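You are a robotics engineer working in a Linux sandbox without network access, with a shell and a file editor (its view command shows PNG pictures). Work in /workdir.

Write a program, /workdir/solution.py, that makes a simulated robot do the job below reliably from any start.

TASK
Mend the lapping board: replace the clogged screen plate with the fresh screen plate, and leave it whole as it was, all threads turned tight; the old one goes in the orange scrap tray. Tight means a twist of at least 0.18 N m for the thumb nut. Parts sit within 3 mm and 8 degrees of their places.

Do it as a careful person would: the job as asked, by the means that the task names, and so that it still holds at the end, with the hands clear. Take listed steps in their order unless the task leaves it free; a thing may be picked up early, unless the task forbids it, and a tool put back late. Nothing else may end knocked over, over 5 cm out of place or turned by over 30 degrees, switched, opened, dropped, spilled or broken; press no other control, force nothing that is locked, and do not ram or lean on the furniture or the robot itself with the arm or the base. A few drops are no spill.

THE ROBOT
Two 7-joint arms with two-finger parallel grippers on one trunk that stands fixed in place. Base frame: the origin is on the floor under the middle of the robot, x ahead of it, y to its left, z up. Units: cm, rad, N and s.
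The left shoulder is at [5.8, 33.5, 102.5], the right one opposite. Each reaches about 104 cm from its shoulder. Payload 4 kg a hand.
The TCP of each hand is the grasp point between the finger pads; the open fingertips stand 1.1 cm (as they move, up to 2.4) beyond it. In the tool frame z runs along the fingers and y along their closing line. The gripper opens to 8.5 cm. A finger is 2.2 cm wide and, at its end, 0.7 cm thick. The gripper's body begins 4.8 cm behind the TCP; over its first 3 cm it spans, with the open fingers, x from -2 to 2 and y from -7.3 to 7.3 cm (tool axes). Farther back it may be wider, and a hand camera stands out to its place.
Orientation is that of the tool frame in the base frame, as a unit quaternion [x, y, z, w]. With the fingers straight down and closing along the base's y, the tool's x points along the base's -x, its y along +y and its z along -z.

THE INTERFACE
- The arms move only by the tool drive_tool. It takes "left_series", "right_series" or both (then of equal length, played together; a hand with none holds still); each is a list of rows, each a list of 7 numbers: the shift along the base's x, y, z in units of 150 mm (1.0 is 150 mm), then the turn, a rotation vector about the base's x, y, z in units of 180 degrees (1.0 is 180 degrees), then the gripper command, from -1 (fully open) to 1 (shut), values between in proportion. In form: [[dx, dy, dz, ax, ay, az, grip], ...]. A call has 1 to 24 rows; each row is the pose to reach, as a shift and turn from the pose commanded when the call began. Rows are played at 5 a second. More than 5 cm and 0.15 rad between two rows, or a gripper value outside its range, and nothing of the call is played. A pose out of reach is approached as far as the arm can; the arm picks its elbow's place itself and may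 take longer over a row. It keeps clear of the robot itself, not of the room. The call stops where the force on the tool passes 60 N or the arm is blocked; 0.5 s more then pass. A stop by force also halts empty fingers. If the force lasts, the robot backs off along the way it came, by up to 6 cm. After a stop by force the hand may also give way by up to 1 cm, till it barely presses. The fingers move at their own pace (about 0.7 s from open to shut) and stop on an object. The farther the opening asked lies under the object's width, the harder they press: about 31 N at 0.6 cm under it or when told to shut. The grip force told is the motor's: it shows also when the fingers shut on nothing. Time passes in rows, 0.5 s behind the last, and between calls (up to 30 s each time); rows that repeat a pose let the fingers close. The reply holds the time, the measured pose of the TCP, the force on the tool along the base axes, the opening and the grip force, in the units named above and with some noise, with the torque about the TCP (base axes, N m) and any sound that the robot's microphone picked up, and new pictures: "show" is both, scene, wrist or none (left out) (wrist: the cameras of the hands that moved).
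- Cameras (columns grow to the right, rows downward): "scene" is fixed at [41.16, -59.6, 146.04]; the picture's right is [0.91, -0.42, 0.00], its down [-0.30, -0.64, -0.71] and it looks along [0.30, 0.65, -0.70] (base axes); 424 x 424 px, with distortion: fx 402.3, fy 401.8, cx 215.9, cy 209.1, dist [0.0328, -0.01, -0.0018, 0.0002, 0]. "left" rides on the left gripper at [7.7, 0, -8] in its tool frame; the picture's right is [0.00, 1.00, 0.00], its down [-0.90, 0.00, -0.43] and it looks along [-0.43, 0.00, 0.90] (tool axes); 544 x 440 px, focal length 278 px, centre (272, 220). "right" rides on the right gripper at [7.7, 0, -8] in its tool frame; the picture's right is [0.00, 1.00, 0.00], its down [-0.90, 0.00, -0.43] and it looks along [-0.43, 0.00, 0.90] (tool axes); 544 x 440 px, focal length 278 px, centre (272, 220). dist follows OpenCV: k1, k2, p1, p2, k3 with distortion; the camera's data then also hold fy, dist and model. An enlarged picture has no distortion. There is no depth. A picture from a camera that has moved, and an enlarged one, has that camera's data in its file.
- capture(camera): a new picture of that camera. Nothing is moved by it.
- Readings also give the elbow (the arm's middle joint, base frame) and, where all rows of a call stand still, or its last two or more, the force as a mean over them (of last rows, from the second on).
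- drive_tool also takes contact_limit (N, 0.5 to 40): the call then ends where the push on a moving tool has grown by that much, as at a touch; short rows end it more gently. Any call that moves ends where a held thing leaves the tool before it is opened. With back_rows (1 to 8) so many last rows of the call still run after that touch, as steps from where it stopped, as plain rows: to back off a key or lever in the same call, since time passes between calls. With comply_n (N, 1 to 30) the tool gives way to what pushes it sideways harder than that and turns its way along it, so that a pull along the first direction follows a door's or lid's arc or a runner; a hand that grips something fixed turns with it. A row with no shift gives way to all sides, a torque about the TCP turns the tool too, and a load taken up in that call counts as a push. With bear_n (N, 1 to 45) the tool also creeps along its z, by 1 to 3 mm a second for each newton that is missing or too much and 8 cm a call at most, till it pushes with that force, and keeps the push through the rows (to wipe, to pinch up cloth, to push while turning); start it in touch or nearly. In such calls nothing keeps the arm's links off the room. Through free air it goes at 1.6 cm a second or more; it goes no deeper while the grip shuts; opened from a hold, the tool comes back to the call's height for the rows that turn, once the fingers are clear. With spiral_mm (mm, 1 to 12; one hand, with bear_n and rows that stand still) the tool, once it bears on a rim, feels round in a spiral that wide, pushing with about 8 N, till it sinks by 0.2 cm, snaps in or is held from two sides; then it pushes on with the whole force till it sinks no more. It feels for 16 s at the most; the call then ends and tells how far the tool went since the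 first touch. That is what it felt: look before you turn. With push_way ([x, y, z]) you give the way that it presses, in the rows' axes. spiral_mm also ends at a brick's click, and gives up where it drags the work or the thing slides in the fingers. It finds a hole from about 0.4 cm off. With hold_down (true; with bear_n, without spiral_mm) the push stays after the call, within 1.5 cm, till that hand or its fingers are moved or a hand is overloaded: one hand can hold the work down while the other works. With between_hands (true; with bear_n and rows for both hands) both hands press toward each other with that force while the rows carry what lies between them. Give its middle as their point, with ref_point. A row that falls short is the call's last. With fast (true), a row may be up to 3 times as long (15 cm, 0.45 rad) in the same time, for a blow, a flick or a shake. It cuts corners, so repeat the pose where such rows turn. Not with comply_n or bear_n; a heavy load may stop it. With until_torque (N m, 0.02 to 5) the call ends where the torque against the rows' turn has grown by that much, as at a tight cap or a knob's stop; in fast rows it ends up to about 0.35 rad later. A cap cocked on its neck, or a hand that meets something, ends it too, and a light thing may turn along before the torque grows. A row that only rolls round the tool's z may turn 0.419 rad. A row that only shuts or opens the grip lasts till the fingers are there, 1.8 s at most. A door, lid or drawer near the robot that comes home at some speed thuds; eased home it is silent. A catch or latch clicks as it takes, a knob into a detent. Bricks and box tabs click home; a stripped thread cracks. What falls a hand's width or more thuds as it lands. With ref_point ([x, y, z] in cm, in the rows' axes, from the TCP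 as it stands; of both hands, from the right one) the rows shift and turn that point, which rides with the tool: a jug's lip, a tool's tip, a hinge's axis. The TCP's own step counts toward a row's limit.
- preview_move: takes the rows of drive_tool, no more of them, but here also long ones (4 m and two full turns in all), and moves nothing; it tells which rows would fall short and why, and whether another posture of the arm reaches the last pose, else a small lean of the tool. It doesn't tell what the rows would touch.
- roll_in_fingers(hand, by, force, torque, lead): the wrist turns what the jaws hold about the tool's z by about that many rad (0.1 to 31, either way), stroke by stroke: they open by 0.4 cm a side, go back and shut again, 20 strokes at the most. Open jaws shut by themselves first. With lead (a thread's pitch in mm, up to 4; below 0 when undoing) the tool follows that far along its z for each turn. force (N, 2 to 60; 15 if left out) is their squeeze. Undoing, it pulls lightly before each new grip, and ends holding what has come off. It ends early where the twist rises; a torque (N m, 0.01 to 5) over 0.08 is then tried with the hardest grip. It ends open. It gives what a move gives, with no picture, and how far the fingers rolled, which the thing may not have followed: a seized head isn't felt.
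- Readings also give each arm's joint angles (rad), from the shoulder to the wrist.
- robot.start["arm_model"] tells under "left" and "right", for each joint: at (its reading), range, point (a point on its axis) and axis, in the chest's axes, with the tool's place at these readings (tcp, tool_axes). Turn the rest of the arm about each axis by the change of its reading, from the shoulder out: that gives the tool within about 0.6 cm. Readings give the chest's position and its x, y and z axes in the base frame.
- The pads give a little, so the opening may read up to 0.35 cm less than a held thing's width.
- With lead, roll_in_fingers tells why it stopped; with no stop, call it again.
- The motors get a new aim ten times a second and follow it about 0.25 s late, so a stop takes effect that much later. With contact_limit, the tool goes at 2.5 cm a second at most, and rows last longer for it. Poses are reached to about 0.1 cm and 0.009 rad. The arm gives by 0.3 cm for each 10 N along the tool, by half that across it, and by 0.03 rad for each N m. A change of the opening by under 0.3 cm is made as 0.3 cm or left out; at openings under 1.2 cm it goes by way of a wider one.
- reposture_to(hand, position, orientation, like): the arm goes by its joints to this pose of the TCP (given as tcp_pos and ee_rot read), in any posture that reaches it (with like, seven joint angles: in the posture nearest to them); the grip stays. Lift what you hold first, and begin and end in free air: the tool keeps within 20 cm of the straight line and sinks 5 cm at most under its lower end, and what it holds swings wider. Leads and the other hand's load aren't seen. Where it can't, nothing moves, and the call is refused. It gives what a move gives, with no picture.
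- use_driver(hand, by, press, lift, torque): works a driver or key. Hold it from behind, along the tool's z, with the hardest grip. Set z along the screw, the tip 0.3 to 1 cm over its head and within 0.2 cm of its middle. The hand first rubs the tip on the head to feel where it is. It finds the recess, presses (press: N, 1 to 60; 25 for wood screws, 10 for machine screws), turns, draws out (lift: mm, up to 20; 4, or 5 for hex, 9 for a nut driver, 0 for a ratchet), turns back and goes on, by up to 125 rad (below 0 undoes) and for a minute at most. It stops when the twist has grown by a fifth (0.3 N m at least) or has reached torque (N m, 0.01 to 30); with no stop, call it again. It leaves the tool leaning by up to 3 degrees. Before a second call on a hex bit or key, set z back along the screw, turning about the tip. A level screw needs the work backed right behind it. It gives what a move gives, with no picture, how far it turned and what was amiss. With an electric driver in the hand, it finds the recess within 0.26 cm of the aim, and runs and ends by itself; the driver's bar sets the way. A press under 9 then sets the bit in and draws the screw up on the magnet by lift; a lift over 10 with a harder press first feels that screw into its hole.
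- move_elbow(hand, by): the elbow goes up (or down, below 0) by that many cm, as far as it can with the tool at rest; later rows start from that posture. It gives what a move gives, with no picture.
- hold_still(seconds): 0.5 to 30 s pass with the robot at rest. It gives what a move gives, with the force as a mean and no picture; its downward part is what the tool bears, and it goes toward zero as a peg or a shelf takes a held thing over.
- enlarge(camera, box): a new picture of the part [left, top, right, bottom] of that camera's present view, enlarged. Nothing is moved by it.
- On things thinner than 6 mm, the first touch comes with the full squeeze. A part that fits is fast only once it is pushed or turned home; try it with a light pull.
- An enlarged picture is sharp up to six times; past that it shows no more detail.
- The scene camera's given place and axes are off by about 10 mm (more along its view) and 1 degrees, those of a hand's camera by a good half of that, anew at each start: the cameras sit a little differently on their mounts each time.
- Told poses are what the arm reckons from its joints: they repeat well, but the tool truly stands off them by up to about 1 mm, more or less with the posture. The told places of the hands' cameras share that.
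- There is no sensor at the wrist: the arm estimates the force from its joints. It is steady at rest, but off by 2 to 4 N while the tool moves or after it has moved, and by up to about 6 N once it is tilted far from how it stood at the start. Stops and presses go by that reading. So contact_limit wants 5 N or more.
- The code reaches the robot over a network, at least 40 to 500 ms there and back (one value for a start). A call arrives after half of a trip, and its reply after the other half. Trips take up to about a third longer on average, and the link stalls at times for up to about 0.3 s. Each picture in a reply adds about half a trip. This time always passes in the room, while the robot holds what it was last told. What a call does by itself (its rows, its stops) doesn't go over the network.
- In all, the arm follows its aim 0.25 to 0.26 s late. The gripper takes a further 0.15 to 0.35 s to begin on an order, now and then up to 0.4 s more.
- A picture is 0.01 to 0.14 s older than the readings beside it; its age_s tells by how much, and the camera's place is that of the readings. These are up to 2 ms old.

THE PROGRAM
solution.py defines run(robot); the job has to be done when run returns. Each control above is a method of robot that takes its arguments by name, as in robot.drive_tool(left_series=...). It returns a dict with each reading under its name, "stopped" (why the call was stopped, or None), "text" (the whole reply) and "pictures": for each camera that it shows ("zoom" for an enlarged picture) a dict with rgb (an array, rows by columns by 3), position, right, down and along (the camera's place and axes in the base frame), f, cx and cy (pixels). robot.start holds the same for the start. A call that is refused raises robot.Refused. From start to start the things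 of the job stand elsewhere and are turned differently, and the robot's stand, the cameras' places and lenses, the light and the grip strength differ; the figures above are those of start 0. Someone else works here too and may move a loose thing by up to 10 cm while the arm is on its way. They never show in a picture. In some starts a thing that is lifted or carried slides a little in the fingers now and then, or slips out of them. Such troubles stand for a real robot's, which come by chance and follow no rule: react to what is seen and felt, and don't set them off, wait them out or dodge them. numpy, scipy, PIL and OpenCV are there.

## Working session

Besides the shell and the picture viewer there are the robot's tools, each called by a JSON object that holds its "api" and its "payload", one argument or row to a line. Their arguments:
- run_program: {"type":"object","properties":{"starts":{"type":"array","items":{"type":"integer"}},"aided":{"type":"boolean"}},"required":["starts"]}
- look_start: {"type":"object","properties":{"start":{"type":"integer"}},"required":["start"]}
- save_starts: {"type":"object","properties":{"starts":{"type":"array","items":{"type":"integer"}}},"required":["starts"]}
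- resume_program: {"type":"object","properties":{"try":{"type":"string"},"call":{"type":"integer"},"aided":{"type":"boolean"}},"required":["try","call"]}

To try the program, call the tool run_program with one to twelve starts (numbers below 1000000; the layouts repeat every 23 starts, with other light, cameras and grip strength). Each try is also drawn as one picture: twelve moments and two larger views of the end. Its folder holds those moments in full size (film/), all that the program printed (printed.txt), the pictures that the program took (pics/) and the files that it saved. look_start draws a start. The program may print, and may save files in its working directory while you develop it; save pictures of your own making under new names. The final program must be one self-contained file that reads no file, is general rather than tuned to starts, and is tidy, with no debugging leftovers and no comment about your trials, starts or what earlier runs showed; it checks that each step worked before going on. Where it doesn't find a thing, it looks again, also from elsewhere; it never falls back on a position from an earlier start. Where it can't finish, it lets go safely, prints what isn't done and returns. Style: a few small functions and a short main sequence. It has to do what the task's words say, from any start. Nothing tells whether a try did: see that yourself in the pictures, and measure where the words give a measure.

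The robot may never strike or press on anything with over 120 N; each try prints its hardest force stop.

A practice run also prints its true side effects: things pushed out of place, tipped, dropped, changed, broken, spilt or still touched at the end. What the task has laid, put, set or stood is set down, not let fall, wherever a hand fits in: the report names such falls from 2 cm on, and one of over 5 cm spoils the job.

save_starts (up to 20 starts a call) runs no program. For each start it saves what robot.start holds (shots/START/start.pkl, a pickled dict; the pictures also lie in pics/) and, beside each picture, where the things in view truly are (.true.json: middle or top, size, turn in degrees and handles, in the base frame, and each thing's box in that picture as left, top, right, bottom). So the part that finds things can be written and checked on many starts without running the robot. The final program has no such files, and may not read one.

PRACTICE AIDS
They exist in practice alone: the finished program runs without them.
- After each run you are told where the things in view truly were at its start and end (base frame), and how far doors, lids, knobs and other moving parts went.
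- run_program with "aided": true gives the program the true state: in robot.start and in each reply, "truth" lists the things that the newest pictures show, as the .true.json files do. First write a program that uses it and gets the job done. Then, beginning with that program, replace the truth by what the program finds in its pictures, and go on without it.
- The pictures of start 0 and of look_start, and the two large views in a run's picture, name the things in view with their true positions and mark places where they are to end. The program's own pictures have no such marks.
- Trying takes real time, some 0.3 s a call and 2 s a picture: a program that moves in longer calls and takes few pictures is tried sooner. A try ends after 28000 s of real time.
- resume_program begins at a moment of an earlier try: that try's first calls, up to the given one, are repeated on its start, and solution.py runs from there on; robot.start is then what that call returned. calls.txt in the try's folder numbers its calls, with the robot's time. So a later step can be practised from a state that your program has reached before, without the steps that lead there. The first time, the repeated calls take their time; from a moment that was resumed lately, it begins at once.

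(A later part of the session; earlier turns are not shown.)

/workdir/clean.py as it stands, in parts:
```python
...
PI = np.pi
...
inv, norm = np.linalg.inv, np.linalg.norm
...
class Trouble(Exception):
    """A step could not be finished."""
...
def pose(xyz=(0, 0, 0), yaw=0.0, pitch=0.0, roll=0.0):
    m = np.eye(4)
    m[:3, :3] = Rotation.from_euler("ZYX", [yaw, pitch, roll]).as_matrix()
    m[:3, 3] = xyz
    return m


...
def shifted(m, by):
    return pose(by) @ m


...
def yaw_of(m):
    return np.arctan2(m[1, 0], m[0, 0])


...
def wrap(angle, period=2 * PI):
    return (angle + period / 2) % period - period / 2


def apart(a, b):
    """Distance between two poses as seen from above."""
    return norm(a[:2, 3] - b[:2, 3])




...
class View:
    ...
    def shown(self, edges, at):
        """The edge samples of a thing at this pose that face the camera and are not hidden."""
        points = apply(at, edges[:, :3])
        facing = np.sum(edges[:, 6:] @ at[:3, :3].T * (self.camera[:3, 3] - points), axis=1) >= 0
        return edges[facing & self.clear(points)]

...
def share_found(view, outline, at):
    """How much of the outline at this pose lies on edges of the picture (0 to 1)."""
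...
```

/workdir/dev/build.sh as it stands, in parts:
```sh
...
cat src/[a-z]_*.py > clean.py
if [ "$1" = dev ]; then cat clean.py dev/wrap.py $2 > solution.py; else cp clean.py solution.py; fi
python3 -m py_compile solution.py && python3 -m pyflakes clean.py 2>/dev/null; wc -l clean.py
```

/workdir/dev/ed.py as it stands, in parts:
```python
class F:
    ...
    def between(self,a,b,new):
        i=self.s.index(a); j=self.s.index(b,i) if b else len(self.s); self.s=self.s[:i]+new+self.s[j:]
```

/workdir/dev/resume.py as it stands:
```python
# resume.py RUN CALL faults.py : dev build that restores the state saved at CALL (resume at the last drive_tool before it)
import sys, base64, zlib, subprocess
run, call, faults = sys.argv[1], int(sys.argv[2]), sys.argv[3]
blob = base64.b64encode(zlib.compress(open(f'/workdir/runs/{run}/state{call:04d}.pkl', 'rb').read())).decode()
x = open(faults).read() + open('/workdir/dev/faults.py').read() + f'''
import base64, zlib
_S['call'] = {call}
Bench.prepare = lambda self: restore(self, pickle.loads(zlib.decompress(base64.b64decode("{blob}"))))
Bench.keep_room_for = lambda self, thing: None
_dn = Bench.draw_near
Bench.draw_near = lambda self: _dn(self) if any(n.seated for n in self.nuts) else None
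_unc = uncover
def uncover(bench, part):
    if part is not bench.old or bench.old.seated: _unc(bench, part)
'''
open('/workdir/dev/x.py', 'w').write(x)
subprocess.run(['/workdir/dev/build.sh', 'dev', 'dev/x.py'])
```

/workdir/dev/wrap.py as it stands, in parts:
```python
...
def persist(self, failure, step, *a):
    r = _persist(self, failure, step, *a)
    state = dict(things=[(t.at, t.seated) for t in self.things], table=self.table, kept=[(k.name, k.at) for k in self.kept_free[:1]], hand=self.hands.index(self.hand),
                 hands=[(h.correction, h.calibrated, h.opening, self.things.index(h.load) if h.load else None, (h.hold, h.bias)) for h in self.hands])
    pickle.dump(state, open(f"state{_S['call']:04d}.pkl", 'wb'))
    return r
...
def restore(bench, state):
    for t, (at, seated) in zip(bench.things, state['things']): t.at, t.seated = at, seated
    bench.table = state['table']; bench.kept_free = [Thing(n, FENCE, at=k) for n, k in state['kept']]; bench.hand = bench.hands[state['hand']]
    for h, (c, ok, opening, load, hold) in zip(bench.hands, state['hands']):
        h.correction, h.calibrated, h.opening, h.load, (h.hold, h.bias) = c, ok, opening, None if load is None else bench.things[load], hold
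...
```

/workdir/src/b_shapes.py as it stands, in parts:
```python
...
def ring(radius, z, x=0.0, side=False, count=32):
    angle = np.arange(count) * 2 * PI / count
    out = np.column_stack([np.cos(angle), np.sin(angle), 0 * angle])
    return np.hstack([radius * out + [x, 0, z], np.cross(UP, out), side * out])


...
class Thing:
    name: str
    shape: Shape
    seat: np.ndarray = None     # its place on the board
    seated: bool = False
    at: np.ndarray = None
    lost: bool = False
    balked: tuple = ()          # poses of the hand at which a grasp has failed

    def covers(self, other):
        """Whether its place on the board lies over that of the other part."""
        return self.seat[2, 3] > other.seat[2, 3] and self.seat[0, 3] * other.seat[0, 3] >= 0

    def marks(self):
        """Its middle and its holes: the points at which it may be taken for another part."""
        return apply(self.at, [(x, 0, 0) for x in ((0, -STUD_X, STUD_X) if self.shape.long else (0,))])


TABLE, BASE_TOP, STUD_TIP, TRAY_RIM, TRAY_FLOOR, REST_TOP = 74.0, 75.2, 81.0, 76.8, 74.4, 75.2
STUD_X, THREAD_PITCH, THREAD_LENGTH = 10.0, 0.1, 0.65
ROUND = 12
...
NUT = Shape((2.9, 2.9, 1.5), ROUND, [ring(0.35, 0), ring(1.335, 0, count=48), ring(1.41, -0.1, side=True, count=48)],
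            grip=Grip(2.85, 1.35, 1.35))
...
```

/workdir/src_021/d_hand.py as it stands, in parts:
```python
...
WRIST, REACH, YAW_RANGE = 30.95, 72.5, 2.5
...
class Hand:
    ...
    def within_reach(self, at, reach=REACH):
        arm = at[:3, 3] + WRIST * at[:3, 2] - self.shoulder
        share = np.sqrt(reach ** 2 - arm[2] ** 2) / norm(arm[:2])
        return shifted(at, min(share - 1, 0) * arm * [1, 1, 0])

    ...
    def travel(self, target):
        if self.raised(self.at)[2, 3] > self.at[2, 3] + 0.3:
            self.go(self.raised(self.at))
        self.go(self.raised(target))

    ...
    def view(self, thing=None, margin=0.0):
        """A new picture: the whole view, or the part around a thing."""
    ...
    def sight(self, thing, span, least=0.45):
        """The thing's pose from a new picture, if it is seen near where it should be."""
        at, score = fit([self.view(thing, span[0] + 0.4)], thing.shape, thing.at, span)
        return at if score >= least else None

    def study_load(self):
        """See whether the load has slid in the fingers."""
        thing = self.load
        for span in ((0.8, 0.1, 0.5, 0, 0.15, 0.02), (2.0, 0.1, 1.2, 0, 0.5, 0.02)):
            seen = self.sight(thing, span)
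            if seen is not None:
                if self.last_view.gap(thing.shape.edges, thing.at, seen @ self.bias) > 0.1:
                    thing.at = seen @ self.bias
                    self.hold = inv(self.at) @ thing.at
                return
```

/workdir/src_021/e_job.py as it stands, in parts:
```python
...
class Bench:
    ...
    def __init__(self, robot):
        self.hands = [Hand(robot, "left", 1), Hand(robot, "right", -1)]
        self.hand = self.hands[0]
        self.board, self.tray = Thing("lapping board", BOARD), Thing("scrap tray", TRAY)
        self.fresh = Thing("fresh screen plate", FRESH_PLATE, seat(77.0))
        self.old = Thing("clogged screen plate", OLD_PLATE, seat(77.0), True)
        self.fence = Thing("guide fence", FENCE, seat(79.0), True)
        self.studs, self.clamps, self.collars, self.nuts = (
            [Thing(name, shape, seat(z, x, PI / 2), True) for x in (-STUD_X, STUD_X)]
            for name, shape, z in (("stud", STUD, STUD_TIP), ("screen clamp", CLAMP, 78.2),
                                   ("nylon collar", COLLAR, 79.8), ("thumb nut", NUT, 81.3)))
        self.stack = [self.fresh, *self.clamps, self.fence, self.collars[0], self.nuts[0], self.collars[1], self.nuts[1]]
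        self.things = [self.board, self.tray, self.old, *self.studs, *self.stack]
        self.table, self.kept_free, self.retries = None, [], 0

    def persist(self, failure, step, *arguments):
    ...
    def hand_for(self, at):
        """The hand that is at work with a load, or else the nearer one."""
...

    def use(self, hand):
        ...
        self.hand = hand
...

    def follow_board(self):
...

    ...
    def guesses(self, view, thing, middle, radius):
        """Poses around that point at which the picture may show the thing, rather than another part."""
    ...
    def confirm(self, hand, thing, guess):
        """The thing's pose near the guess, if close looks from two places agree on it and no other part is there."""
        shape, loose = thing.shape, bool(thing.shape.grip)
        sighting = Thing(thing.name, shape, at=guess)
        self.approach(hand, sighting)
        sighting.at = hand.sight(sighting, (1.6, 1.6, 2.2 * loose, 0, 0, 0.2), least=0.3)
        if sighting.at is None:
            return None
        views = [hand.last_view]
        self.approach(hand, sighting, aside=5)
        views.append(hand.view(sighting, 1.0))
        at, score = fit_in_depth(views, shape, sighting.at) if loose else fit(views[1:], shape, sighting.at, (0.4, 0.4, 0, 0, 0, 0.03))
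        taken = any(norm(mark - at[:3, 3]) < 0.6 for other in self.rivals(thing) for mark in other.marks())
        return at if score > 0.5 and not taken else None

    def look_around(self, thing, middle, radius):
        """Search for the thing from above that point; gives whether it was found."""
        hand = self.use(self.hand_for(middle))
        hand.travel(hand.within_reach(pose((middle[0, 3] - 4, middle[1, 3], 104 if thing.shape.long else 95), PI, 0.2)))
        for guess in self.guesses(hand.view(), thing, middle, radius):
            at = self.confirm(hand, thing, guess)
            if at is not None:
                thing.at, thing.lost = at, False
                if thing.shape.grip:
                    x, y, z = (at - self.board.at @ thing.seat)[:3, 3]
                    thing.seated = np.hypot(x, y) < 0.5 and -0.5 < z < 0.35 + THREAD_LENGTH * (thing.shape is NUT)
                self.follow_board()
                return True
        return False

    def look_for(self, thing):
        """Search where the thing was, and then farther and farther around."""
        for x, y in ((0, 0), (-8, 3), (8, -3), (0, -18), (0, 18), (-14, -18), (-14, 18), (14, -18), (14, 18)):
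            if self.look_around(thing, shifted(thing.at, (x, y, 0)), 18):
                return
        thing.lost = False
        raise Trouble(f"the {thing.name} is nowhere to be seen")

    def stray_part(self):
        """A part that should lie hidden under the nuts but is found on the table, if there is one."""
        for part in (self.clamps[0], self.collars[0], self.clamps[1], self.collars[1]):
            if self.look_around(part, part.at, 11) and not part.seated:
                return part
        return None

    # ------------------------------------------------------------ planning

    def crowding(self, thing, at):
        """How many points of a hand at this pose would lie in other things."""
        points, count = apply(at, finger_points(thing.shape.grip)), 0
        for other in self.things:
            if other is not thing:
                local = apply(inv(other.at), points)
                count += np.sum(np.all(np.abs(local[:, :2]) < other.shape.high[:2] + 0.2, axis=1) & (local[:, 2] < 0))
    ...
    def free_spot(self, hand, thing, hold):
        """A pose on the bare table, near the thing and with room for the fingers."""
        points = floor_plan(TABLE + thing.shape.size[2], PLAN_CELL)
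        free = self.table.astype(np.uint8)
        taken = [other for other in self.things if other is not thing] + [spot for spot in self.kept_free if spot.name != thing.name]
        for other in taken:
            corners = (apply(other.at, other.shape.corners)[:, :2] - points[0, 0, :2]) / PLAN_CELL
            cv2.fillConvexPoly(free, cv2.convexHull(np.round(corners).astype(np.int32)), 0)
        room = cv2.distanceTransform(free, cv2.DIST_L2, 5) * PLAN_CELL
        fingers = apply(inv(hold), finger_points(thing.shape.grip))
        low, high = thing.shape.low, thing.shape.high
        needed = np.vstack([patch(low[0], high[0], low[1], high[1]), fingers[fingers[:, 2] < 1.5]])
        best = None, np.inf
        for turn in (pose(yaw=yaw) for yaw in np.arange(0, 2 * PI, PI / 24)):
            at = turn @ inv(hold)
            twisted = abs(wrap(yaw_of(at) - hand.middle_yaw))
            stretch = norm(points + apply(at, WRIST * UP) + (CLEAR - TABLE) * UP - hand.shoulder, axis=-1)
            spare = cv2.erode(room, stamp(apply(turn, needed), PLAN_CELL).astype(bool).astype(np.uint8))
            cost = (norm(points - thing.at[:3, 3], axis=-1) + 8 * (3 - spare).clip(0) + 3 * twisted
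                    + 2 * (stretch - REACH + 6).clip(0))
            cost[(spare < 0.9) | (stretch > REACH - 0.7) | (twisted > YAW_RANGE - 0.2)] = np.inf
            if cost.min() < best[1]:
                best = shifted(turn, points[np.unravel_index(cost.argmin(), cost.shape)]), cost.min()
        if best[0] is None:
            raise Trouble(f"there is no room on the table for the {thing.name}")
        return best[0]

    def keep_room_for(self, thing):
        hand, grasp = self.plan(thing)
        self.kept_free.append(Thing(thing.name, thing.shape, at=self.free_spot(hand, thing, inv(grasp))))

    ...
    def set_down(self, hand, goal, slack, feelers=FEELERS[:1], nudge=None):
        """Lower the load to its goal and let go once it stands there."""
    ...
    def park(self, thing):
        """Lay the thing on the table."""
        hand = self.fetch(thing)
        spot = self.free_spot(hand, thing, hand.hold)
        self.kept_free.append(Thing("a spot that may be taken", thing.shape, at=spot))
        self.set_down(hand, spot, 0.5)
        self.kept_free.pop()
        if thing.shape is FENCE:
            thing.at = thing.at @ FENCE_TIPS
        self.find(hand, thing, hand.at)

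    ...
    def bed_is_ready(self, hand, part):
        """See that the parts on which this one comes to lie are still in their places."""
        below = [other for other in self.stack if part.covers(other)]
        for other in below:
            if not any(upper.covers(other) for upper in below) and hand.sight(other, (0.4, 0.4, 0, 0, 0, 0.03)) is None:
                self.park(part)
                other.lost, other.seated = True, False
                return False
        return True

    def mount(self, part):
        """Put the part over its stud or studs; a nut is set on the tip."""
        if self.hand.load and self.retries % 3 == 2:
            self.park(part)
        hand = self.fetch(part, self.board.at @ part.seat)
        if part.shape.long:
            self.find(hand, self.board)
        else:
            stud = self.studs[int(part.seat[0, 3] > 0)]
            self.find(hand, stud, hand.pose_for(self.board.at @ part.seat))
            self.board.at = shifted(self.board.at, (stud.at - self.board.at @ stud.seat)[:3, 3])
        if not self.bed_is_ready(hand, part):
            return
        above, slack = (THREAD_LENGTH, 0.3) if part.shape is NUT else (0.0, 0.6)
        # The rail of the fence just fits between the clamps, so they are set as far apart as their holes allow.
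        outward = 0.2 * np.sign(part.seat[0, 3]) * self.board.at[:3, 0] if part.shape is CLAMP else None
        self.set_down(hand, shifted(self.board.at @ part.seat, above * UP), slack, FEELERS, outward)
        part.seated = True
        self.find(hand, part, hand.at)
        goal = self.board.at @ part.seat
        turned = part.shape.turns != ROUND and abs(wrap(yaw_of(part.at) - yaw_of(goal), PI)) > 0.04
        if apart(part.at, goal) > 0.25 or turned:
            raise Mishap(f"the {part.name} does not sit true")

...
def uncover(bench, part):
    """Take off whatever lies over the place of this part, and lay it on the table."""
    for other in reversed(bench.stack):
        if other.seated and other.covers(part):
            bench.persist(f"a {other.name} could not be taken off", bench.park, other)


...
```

View /workdir/m.png

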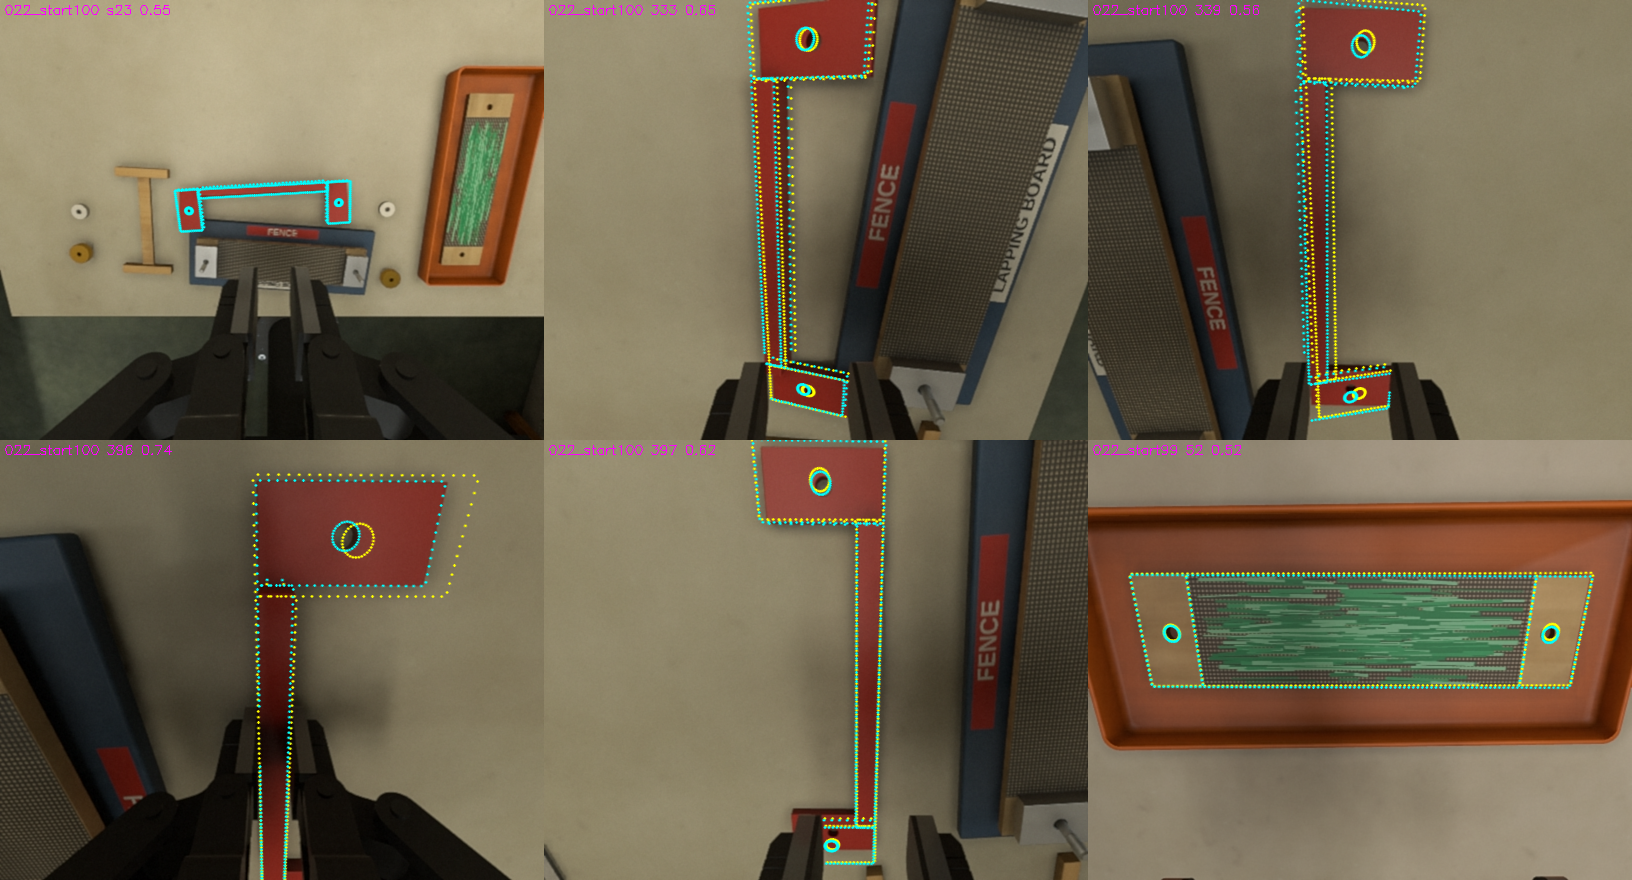

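```bash
cd /workdir && cat > /tmp/e.py <<'EOF'
from ed import F
with F('src/b_shapes.py') as r:
    r('''    lost: bool = False
''','''    lost: bool = False
    doubted: bool = False       # it has been missed in its place once
''')
with F('src/d_hand.py') as r:
    r('''    def study_load(self):
''','''    def misses(self, thing):
        """Whether the place of the thing is in view and the thing is not there."""
        seen, edges = self.sight(thing, (0.4, 0.4, 0, 0, 0, 0.03)), thing.shape.edges
        return seen is None and len(self.last_view.shown(edges, thing.at)) > len(edges) / 4

    def study_load(self):
''')
with F('src/e_job.py') as r:
    r('''        self.table, self.kept_free, self.retries = None, [], 0
''','''        self.table, self.reserved, self.blocked, self.retries = None, [], [], 0
''')
    r('''        return at if score > 0.5 and not taken else None
''','''        mesh = not shape.long and np.mean([share_found(view, ring(0.72, 0), at) for view in views]) > 0.36
        return at if score > 0.5 and not taken and not mesh else None
''')
    r('''        """The thing's pose near the guess, if close looks from two places agree on it and no other part is there."""
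''','''        """The thing's pose near the guess, if close looks from two places agree on it and it is no other part."""
''')
    r('''            if self.look_around(part, part.at, 11) and not part.seated:
                return part
''','''            twin = replace(part)
            part.lost = True
            found = self.look_around(twin, part.at, 11.5) and twin.at[2, 3] < TABLE + part.shape.size[2] + 0.5
''') if False else None
    r('''[spot for spot in self.kept_free if spot.name != thing.name]''','''[spot for spot in self.reserved if spot.name != thing.name]''')
    r('''                    + 2 * (stretch - REACH + 6).clip(0))
''','''                    + 2 * (stretch - REACH + 6).clip(0) + blocked)
''')
    r('''        best = None, np.inf
        for turn in''','''        blocked = sum(40 * (norm(points - spot[:3, 3], axis=-1) < 6) for spot in self.blocked)
        best = None, np.inf
        for turn in''')
    r('self.kept_free.append(Thing(thing.name,','self.reserved.append(Thing(thing.name,')
    r('''        self.kept_free.append(Thing("a spot that may be taken", thing.shape, at=spot))
        self.set_down(hand, spot, 0.5)
        self.kept_free.pop()
''','''        self.blocked.append(spot)
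        self.set_down(hand, spot, 1.1 if thing.shape.long else 0.5)     # a long part sags, so one end touches early
        self.blocked.pop()
''')
    r('''            if not any(upper.covers(other) for upper in below) and hand.sight(other, (0.4, 0.4, 0, 0, 0, 0.03)) is None:
                self.park(part)
                other.lost, other.seated = True, False
''','''            if not other.doubted and not any(upper.covers(other) for upper in below) and hand.misses(other):
                self.park(part)
                other.lost, other.doubted, other.seated = True, True, False
''')
    r('''        goal = self.board.at @ part.seat
        turned = part.shape.turns != ROUND and abs(wrap(yaw_of(part.at) - yaw_of(goal), PI)) > 0.04
        if apart(part.at, goal) > 0.25 or turned:
''','''        goal = self.board.at @ part.seat
        turned = part.shape.turns != ROUND and abs(wrap(yaw_of(part.at) - yaw_of(goal), PI)) > 0.04
        if apart(part.at, goal) > 0.6 or turned:
''')
    r('''        if other.seated and other.covers(part):
''','''        if other.seated and other.covers(part):
            uncover(bench, other)
''')
    r.between('    def look_around(self','    # ------------------------------------------------------------ planning','''    def look_around(self, thing, middle, radius):
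        """The thing's pose, if it is found from above that point."""
        hand = self.use(self.hand_for(middle))
        hand.travel(hand.within_reach(pose((middle[0, 3] - 4, middle[1, 3], 104 if thing.shape.long else 95), PI, 0.2)))
        finds = (self.confirm(hand, thing, guess) for guess in self.guesses(hand.view(), thing, middle, radius))
        return next((at for at in finds if at is not None), None)

    def look_for(self, thing):
        """Search where the thing was, and then farther and farther around."""
        places = (0, 0), (-8, 3), (8, -3), (0, -18), (0, 18), (-14, -18), (-14, 18), (14, -18), (14, 18)
        finds = (self.look_around(thing, shifted(thing.at, (x, y, 0)), 18) for x, y in places)
        at, thing.lost = next((at for at in finds if at is not None), None), False
        if at is None:
            raise Trouble(f"the {thing.name} is nowhere to be seen")
        thing.at = at
        if thing.shape.grip:
            x, y, z = (at - self.board.at @ thing.seat)[:3, 3]
            thing.seated = np.hypot(x, y) < 0.7 and -0.5 < z < 0.35 + THREAD_LENGTH * (thing.shape is NUT)
        self.follow_board()

    def stray_part(self):
        """A part that should lie hidden under the nuts but is found on the table, if there is one."""
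        for part in (self.clamps[0], self.collars[0], self.clamps[1], self.collars[1]):
            at = self.look_around(part, part.at, 11.5)
            if at is not None and at[2, 3] < TABLE + part.shape.size[2] + 0.5:
                part.at, part.seated = at, False
                return part
        return None

''')
with F('dev/wrap.py') as r:
    r('self.kept_free[:1]','self.reserved[:1]'); r('bench.kept_free =','bench.reserved =')
EOF
PYTHONPATH=dev python3 /tmp/e.py && dev/build.sh dev && grep -n kept_free src/* dev/wrap.py dev/faults.py dev/resume.py; for s in 97 103; do dev/part.sh 022_start$s $([ $s = 97 ] && echo 1330 1400 || echo 1180 1260) | grep -vE "stroke|\* |LET_GO|  ->|BOARD|CLAMP|STUD|FRESH" | cut -c1-150 | awk '!(/fit/ && prev==$2 && ++k>2) {print} {if (prev!=$2) k=0; prev=$2}' | head -18; done; grep -A14 "Trying again: the screen clamp does not sit" runs/022_start100/log.txt | head -0; dev/part.sh 022_start100 1349 1402 | grep -vE "stroke|\* |LET_GO|  ->|BOARD|FRESH" | cut -c1-150
```

```text
1203 clean.py
 1336.6 c782 TAKE ['guide fence','[2.47,2.2,-0.85] [-180.0,0,0]']
 1336.6 c783   fit340 FENCE 0.85 [56.44,-3.05,75.68] [83.2,-1.1,0.6] d=[-0.01,0,-0.28] [0,-1.1,0.3] 
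 1340.2 c784    stop right [54.65,-0.29,82.64] F [-2.7,1.4,0.6] w 0.0 row 15: the held thing left the tool
 1340.2 c784 Trying again: the guide fence has left the fingers.
 1341.3 c785 LOOK_FOR ['guide fence']
 1346.1 c788   search29 FENCE z=76.4 [(0.48,[57.9,-2.2]),(0.16,[53.3,1.2]),(0.15,[53.3,-5.7]),(0.14,[57.6,-22.1])] 0.9s
 1346.1 c788   search30 FENCE z=79.0 [(0.34,[57.9,-1.1]),(0.15,[53.5,-4.8]),(0.15,[68.5,-2.2]),(0.14,[57.9,-21.5]),(0.13,[66.5,-28.4])] 0.9s
 1349.9 c790   fit341 FENCE 0.59 [57.65,-2.16,75.75] [89.1,0,0] d=[0.09,0.21,-0.65] [0,0,-1.1] 
 1351.8 c792   fit344 FENCE 0.59 [57.66,-2.15,75.79] [89.1,0,0] d=[-0.01,0,0] [0,0,0] 
 1351.8 c792   fit345 FENCE 0.57 [57.66,-2.12,75.79] [89.1,0,0] d=[0.01,0,0] [0,0,0] 
 1351.8 c792   fit348 FENCE 0.76 [57.73,-2.1,75.41] [89.3,0.3,14.9] d=[0.02,0,0] [0,0,0] 
 1351.8 c792 MOUNT ['guide fence']
 1351.8 c792   plan guide fence right [-2.03,2.2,0.95] [0,11.5,0] 0.0s
 1360.0 c794   fit358 FENCE 0.71 [57.69,-2.15,75.42] [89.2,0.4,14.9] d=[-0.04,0.04,0] [0,0,0] 
 1367.2 c797 TAKE ['guide fence','[2.18,-2.2,-0.49] [0,-11.5,0]']
 1367.2 c798   fit359 FENCE 0.81 [57.77,-2.17,75.82] [89.3,0.9,-0.1] d=[-0.02,0.02,-0.17] [0,0.3,0.1] 
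 1380.0 c805   fit363 FENCE 0.80 [67.71,-2.17,83.72] [-95.1,3.1,0.1] d=[0.06,-0.01,-0.45] [0,3.1,0.1] 
 1384.4 c807    stop right [70.08,-0.37,81.29] F [-1.5,3.0,2.1] w 1.19 row 12: contact
 1186.2 c610 TAKE ['guide fence','[2.46,-2.2,-0.86] [0,0,0]']
 1186.2 c611   fit236 FENCE 0.87 [56.99,17.38,75.78] [74.5,0.5,-0.1] d=[0.03,0,-0.23] [0,0.6,-0.3] 
 1190.0 c612    stop left [54.21,15.55,82.46] F [-0.8,1.1,-1.1] w 0.0 row 15: the held thing left the tool
 1190.0 c612 Trying again: the guide fence has left the fingers.
 1191.3 c613 LOOK_FOR ['guide fence']
 1197.0 c616   search23 FENCE z=76.4 [(0.54,[57.7,16.7]),(0.16,[53.4,20.4]),(0.15,[52.9,13.8]),(0.14,[57.2,-2.9]),(0.13,[68.4,10.6])] 0.9s
 1197.0 c616   search24 FENCE z=79.0 [(0.35,[58.0,17.8]),(0.16,[67.5,11.2]),(0.16,[53.4,13.8]),(0.13,[54.0,21.8])] 0.9s
 1201.0 c618   fit237 FENCE 0.62 [57.58,16.69,75.65] [85.2,0,0] d=[0.01,0.17,-0.75] [0,0,0] 
 1203.1 c620   fit240 FENCE 0.62 [57.6,16.7,75.69] [85.3,0,0] d=[0,0.02,0] [0,0,0] 
 1203.1 c620   fit241 FENCE 0.63 [57.63,16.71,75.69] [85.3,0,0] d=[0.01,-0.02,0] [0,0,0] 
 1203.1 c620   fit244 FENCE 0.80 [57.66,16.64,75.34] [85.0,-0.5,15.3] d=[0.01,0.01,0] [0,0,0] 
 1203.1 c620 MOUNT ['guide fence']
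 1203.1 c620   plan guide fence left [2.5,2.2,0.88] [180.0,0,0] 0.0s
 1211.3 c622   fit254 FENCE 0.90 [57.55,16.57,75.37] [85.2,-0.6,15.3] d=[-0.07,0.12,0] [0,0,0.2] 
 1223.2 c628 TAKE ['guide fence','[2.53,2.2,-0.82] [-180.0,0,0]']
 1223.2 c629   fit255 FENCE 0.87 [57.54,16.51,75.75] [84.7,-1.0,0] d=[-0.06,0.04,-0.21] [0,-0.7,-0.5] 
 1232.8 c634 PARK ['guide fence']
 1234.7 c635   spot guide fence [56.5,17.5,75.9] [75.0,0,0]
 1349.9 c684 LOOK_FOR ['screen clamp']
 1352.9 c687   search29 CLAMP z=75.7 [(0.61,[57.9,-3.5]),(0.51,[59.4,-19.6]),(0.46,[69.4,-2.0])] 0.4s
 1352.9 c687   search30 CLAMP z=78.2 [(0.76,[58.2,-3.5]),(0.53,[69.1,-2.3]),(0.53,[59.4,-18.2]),(0.47,[59.5,16.4])] 0.4s
 1356.1 c689   fit360 CLAMP 0.94 [58.12,-3.49,78.11] [176.3,0,0] d=[0.04,0.01,-0.09] [0,0,1.3] 
 1358.2 c691   fit363 CLAMP 0.93 [58.12,-3.49,78.12] [176.3,0,0] d=[0,0,0] [0,0,0] 
 1358.2 c691   fit364 CLAMP 0.89 [58.13,-3.49,78.12] [176.2,0,0] d=[0,0,0] [0,0,0] 
 1358.2 c691   fit367 CLAMP 0.94 [58.12,-3.49,78.12] [176.2,0.3,0] d=[0,0,0] [0,0,0.1] 
 1358.2 c691   fit368 CLAMP 0.90 [58.13,-3.49,78.12] [176.1,0.3,0] d=[0,0,0] [0,0,-0.1] 
 1358.2 c691   fit371 CLAMP 0.94 [58.12,-3.49,78.12] [176.2,0.3,0] d=[0,0,0] [0,0,0.1] 
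 1358.2 c691   fit372 CLAMP 0.90 [58.13,-3.49,78.12] [176.1,0.3,0] d=[0,0,0] [0,0,-0.1] 
 1358.2 c691   fit375 CLAMP 0.94 [58.12,-3.49,78.12] [176.2,0.3,0] d=[0,0,0] [0,0,0.1] 
 1358.2 c691   fit376 CLAMP 0.90 [58.13,-3.49,78.12] [176.1,0.3,0] d=[0,0,0] [0,0,-0.1] 
 1358.2 c691 MOUNT ['screen clamp']
 1358.2 c691   plan screen clamp right [-1.31,0,1.49] [180.0,34.4,0] 0.0s
 1364.8 c694   fit378 CLAMP 0.90 [58.12,-3.49,78.2] [-3.7,0,0] d=[-0.06,-0.08,0] [0,0,0.3] 
 1376.8 c700 TAKE ['screen clamp','[-0.22,0,-1.93] [180.0,34.4,0]']
 1376.8 c701   fit379 CLAMP 0.75 [58.12,-3.54,78.13] [-3.7,0.1,0.1] d=[0,0,-0.08] [0,0.2,-0.3] 
 1382.6 c705   fit381 STUD 0.65 [58.12,-3.58,81.0] [-4.0,0,0] d=[-0.04,-0.14,0] [0,0,0] 
 1385.5 c708   fit383 CLAMP 0.82 [58.17,-3.56,83.19] [-4.1,3.8,-0.3] d=[0.03,0,-0.24] [0,3.8,-0.1] 
 1394.9 c713    stop right [56.85,-3.5,79.93] F [-0.2,1.4,0.4] w 2.79 row 16: contact
 1396.1 c714    stop right [56.85,-3.44,79.89] F [0.3,1.2,0.2] w 2.79 row 2: contact
 1401.4 c720   fit385 CLAMP 0.86 [58.04,-3.65,78.2] [-2.4,0,0] d=[-0.13,-0.23,0] [0,0,1.6] 
 1401.4 c720 Trying again: the screen clamp does not sit true.
 1401.4 c720 MOUNT ['screen clamp']
 1401.4 c720   plan screen clamp right [0,0,1.27] [180.0,0,0] 0.0s
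```

```bash
cd /workdir && ls && wc -l src/*.py solution.py && cat dev/build.sh && cat dev/brief.sh
```

```text
__pycache__
clean.py
dev
m.png
m1.png
m2.png
pics
runs
shots
solution.py
src
src_017
src_021
start0
tr.py
    75 src/a_geom.py
   115 src/b_shapes.py
   229 src/c_vision.py
   254 src/d_hand.py
   530 src/e_job.py
  1309 solution.py
  2512 total
#!/bin/bash
# build.sh            -> clean solution;  build.sh dev [extra.py] -> with the logging wrapper
cd /workdir
cat src/[a-z]_*.py > clean.py
if [ "$1" = dev ]; then cat clean.py dev/wrap.py $2 > solution.py; else cp clean.py solution.py; fi
python3 -m py_compile solution.py && python3 -m pyflakes clean.py 2>/dev/null; wc -l clean.py
#!/bin/bash
# brief.sh run_dir... : only the unusual lines of a log
for d in "$@"; do echo "== $d"; grep -E "Trying|Not finished|Traceback|Error|LOOK_FOR|TEXT|SLID|END|NOTE|mended" $d/log.txt | grep -v "fingers rolled" | cut -c1-${W:-170} | sed 's/stopped in row/row/; s/ (left hand)//; s/ (right hand)//'; done
```

```bash
cd /workdir && cat src/a_geom.py src/b_shapes.py
```

```text
"""Replace the screen plate of the lapping board.

Lengths are in cm and angles in rad. A pose is a 4x4 matrix in the base frame. The frame of a part
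lies in its top face; the board's x runs from stud to stud and its y points to the fence side.
"""
from contextlib import suppress
from dataclasses import dataclass
from itertools import product

import cv2
import numpy as np
from scipy.optimize import least_squares
from scipy.spatial.transform import Rotation

PI = np.pi
UP = np.array([0.0, 0.0, 1.0])
inv, norm = np.linalg.inv, np.linalg.norm


class Mishap(Exception):
    """Something went amiss that another attempt may mend."""


class Trouble(Exception):
    """A step could not be finished."""


# ---------------------------------------------------------------- poses

def pose(xyz=(0, 0, 0), yaw=0.0, pitch=0.0, roll=0.0):
    m = np.eye(4)
    m[:3, :3] = Rotation.from_euler("ZYX", [yaw, pitch, roll]).as_matrix()
    m[:3, 3] = xyz
    return m


def twist(v):
    """Poses for rows of a shift and a rotation vector."""
    v = np.asarray(v, float)
    m = np.zeros(v.shape[:-1] + (4, 4))
    m[..., :3, :3] = Rotation.from_rotvec(v[..., 3:]).as_matrix()
    m[..., :3, 3] = v[..., :3]
    m[..., 3, 3] = 1
    return m


def apply(m, points):
    return np.asarray(points, float) @ np.swapaxes(m[..., :3, :3], -1, -2) + (m[:3, 3] if m.ndim == 2 else m[:, None, :3, 3])


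def shifted(m, by):
    return pose(by) @ m


def rotvec(m):
    return Rotation.from_matrix(m[:3, :3]).as_rotvec()


def yaw_of(m):
    return np.arctan2(m[1, 0], m[0, 0])


def angle_between(a, b):
    return np.arccos(np.clip((np.sum(a[:3, :3] * b[:3, :3]) - 1) / 2, -1, 1))


def wrap(angle, period=2 * PI):
    return (angle + period / 2) % period - period / 2


def apart(a, b):
    """Distance between two poses as seen from above."""
    return norm(a[:2, 3] - b[:2, 3])




# ---------------------------------------------------------------- the things of the job

def line(a, b, z, side=False, gap=0.25):
    """Edge samples (point, direction, normal); the lower edge of a side counts only while that side is seen."""
    a, b = np.array([*a, z], float), np.array([*b, z], float)
    count = max(int(norm(b - a) / gap), 2)
    along = (b - a) / norm(b - a)
    points = a + np.outer((np.arange(count) + 0.5) / count, b - a)
    return np.hstack([points, np.tile(np.r_[along, side * np.cross(along, UP)], (count, 1))])


def oblong(x0, x1, y0, y1, z, side=False, gap=0.25):
    corners = [(x0, y0), (x1, y0), (x1, y1), (x0, y1)]
    return np.vstack([line(corners[i - 1], corners[i], z, side, gap) for i in range(4)])


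def block(x0, x1, y0, y1, height, gap=0.25):
    return np.vstack([oblong(x0, x1, y0, y1, 0, gap=gap), oblong(x0, x1, y0, y1, -height, True, 2 * gap)])


def ring(radius, z, x=0.0, side=False, count=32):
    angle = np.arange(count) * 2 * PI / count
    out = np.column_stack([np.cos(angle), np.sin(angle), 0 * angle])
    return np.hstack([radius * out + [x, 0, z], np.cross(UP, out), side * out])


def patch(x0, x1, y0, y1, gap=0.4):
    """Points that cover a rectangle."""
    xs, ys = (np.linspace(a, b, int((b - a) / gap) + 2) for a, b in ((x0, x1), (y0, y1)))
    return np.array(list(product(xs, ys, [0.0])))


@dataclass
class Grip:
    width: float
    depth: float            # of the fingertips under the top face
    deepest: float          # the same for the lower corner of a leaning finger
    y: float = 0.0
    shift: float = 0.0      # toward the camera, so that it sees the nearer hole of a long part


@dataclass(eq=False)
class Shape:
    size: tuple
    turns: int              # in how many positions per turn it looks the same
    edges: list
    tints: list = ()        # a colour with the points of the top face that have it; shiny parts have none
    grip: Grip = None

    def __post_init__(self):
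        self.edges = np.vstack(self.edges)
        self.long = self.size[0] > 10
        self.high = np.array([self.size[0] / 2, self.size[1] / 2, 0])
        self.low = -self.high - self.size[2] * UP
        self.corners = np.array(list(product(*zip(self.low, self.high))))

    def alike(self, at):
        return [at @ pose(yaw=2 * PI * k / self.turns) for k in range(self.turns)]


@dataclass(eq=False)
class Thing:
    name: str
    shape: Shape
    seat: np.ndarray = None     # its place on the board
    seated: bool = False
    at: np.ndarray = None
    lost: bool = False
    doubted: bool = False       # it has been missed in its place once
    balked: tuple = ()          # poses of the hand at which a grasp has failed

    def covers(self, other):
        """Whether its place on the board lies over that of the other part."""
        return self.seat[2, 3] > other.seat[2, 3] and self.seat[0, 3] * other.seat[0, 3] >= 0

    def marks(self):
        """Its middle and its holes: the points at which it may be taken for another part."""
        return apply(self.at, [(x, 0, 0) for x in ((0, -STUD_X, STUD_X) if self.shape.long else (0,))])


TABLE, BASE_TOP, STUD_TIP, TRAY_RIM, TRAY_FLOOR, REST_TOP = 74.0, 75.2, 81.0, 76.8, 74.4, 75.2
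STUD_X, THREAD_PITCH, THREAD_LENGTH = 10.0, 0.1, 0.65
ROUND = 12

# A colour: the logarithms of red over green, blue over green and green, less those of the table; then a tolerance.
BLUE, RED, ORANGE = (-0.19, 0.27, -0.7, 0.22), (0.66, 0.02, -0.9, 0.33), (0.49, -0.45, -0.45, 0.3)
GREEN, WOOD, MESH = (-0.5, -0.17, -0.3, 0.3), (0.11, -0.19, -0.2, 0.15), (0.02, 0.0, -0.75, 0.14)

PLATE_EDGES = [block(-11.6, 11.6, -2.8, 2.8, 0.8), ring(0.4, 0, STUD_X), ring(0.4, 0, -STUD_X),
               line((8.78, -2.8), (8.78, 2.8), 0), line((-8.78, -2.8), (-8.78, 2.8), 0)]
PLATE_ENDS = np.vstack([patch(9.2, 11.2, -2.4, 2.4), patch(-11.2, -9.2, -2.4, 2.4)])
PLATE_GRIP = Grip(5.6, 0.8, 1.3, shift=1.2)

OLD_PLATE = Shape((23.2, 5.6, 0.8), 2, PLATE_EDGES, [(GREEN, patch(-6, 6, -1.6, 1.6))], PLATE_GRIP)
FRESH_PLATE = Shape((23.2, 5.6, 0.8), 2, PLATE_EDGES, [(MESH, patch(-8, 8, -2, 2)), (WOOD, PLATE_ENDS)], PLATE_GRIP)
FENCE = Shape((23.0, 5.6, 1.9), 1,
              [block(8.5, 11.5, -2.8, 2.8, 0.8), block(-11.5, -8.5, -2.8, 2.8, 0.8), block(-8.5, 8.5, 1.6, 2.8, 1.9),
               ring(0.42, 0, STUD_X), ring(0.42, 0, -STUD_X)],
              [(RED, np.vstack([PLATE_ENDS, patch(-8, 8, 2, 2.4)]))], Grip(1.2, 1.5, 1.6, y=2.2, shift=2.5))
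CLAMP = Shape((4.4, 2.8, 1.2), 2, [block(-2.18, 2.18, -1.38, 1.38, 1.2, 0.12), ring(0.4, 0)], grip=Grip(2.8, 1.05, 1.05))
COLLAR = Shape((2.1, 2.1, 0.8), ROUND,
               [ring(0.335, -0.08), ring(0.42, 0), ring(1.05, 0, count=48), ring(1.05, -0.8, side=True)],
               grip=Grip(2.1, 0.68, 0.68))
NUT = Shape((2.9, 2.9, 1.5), ROUND, [ring(0.35, 0), ring(1.335, 0, count=48), ring(1.41, -0.1, side=True, count=48)],
            grip=Grip(2.85, 1.35, 1.35))
STUD = Shape((0.6, 0.6, 4.8), ROUND, [ring(0.2, 0), ring(0.3, -0.1)])
BOARD = Shape((26.2, 10.0, 1.2), 1,
              [block(-13.1, 13.1, -5, 5, 1.2), oblong(-5.05, 5.05, 3.35, 4.65, 0), oblong(-5.05, 5.05, -4.7, -3.4, 0)],
              [(BLUE, np.vstack([patch(6, 12.5, -4.6, -3.6), patch(-12.5, -6, -4.6, -3.6),
                                 patch(6, 12.5, 3.6, 4.6), patch(-12.5, -6, 3.6, 4.6)])),
               (RED, patch(-4.6, 4.6, 3.6, 4.4))])
TRAY = Shape((28.5, 11.5, 2.8), 2, [oblong(-13.9, 13.9, -5.5, 5.5, 0)],
             [(ORANGE, np.vstack([patch(-13, 13, -5, -4), patch(-13, 13, 4, 5)]))])
```

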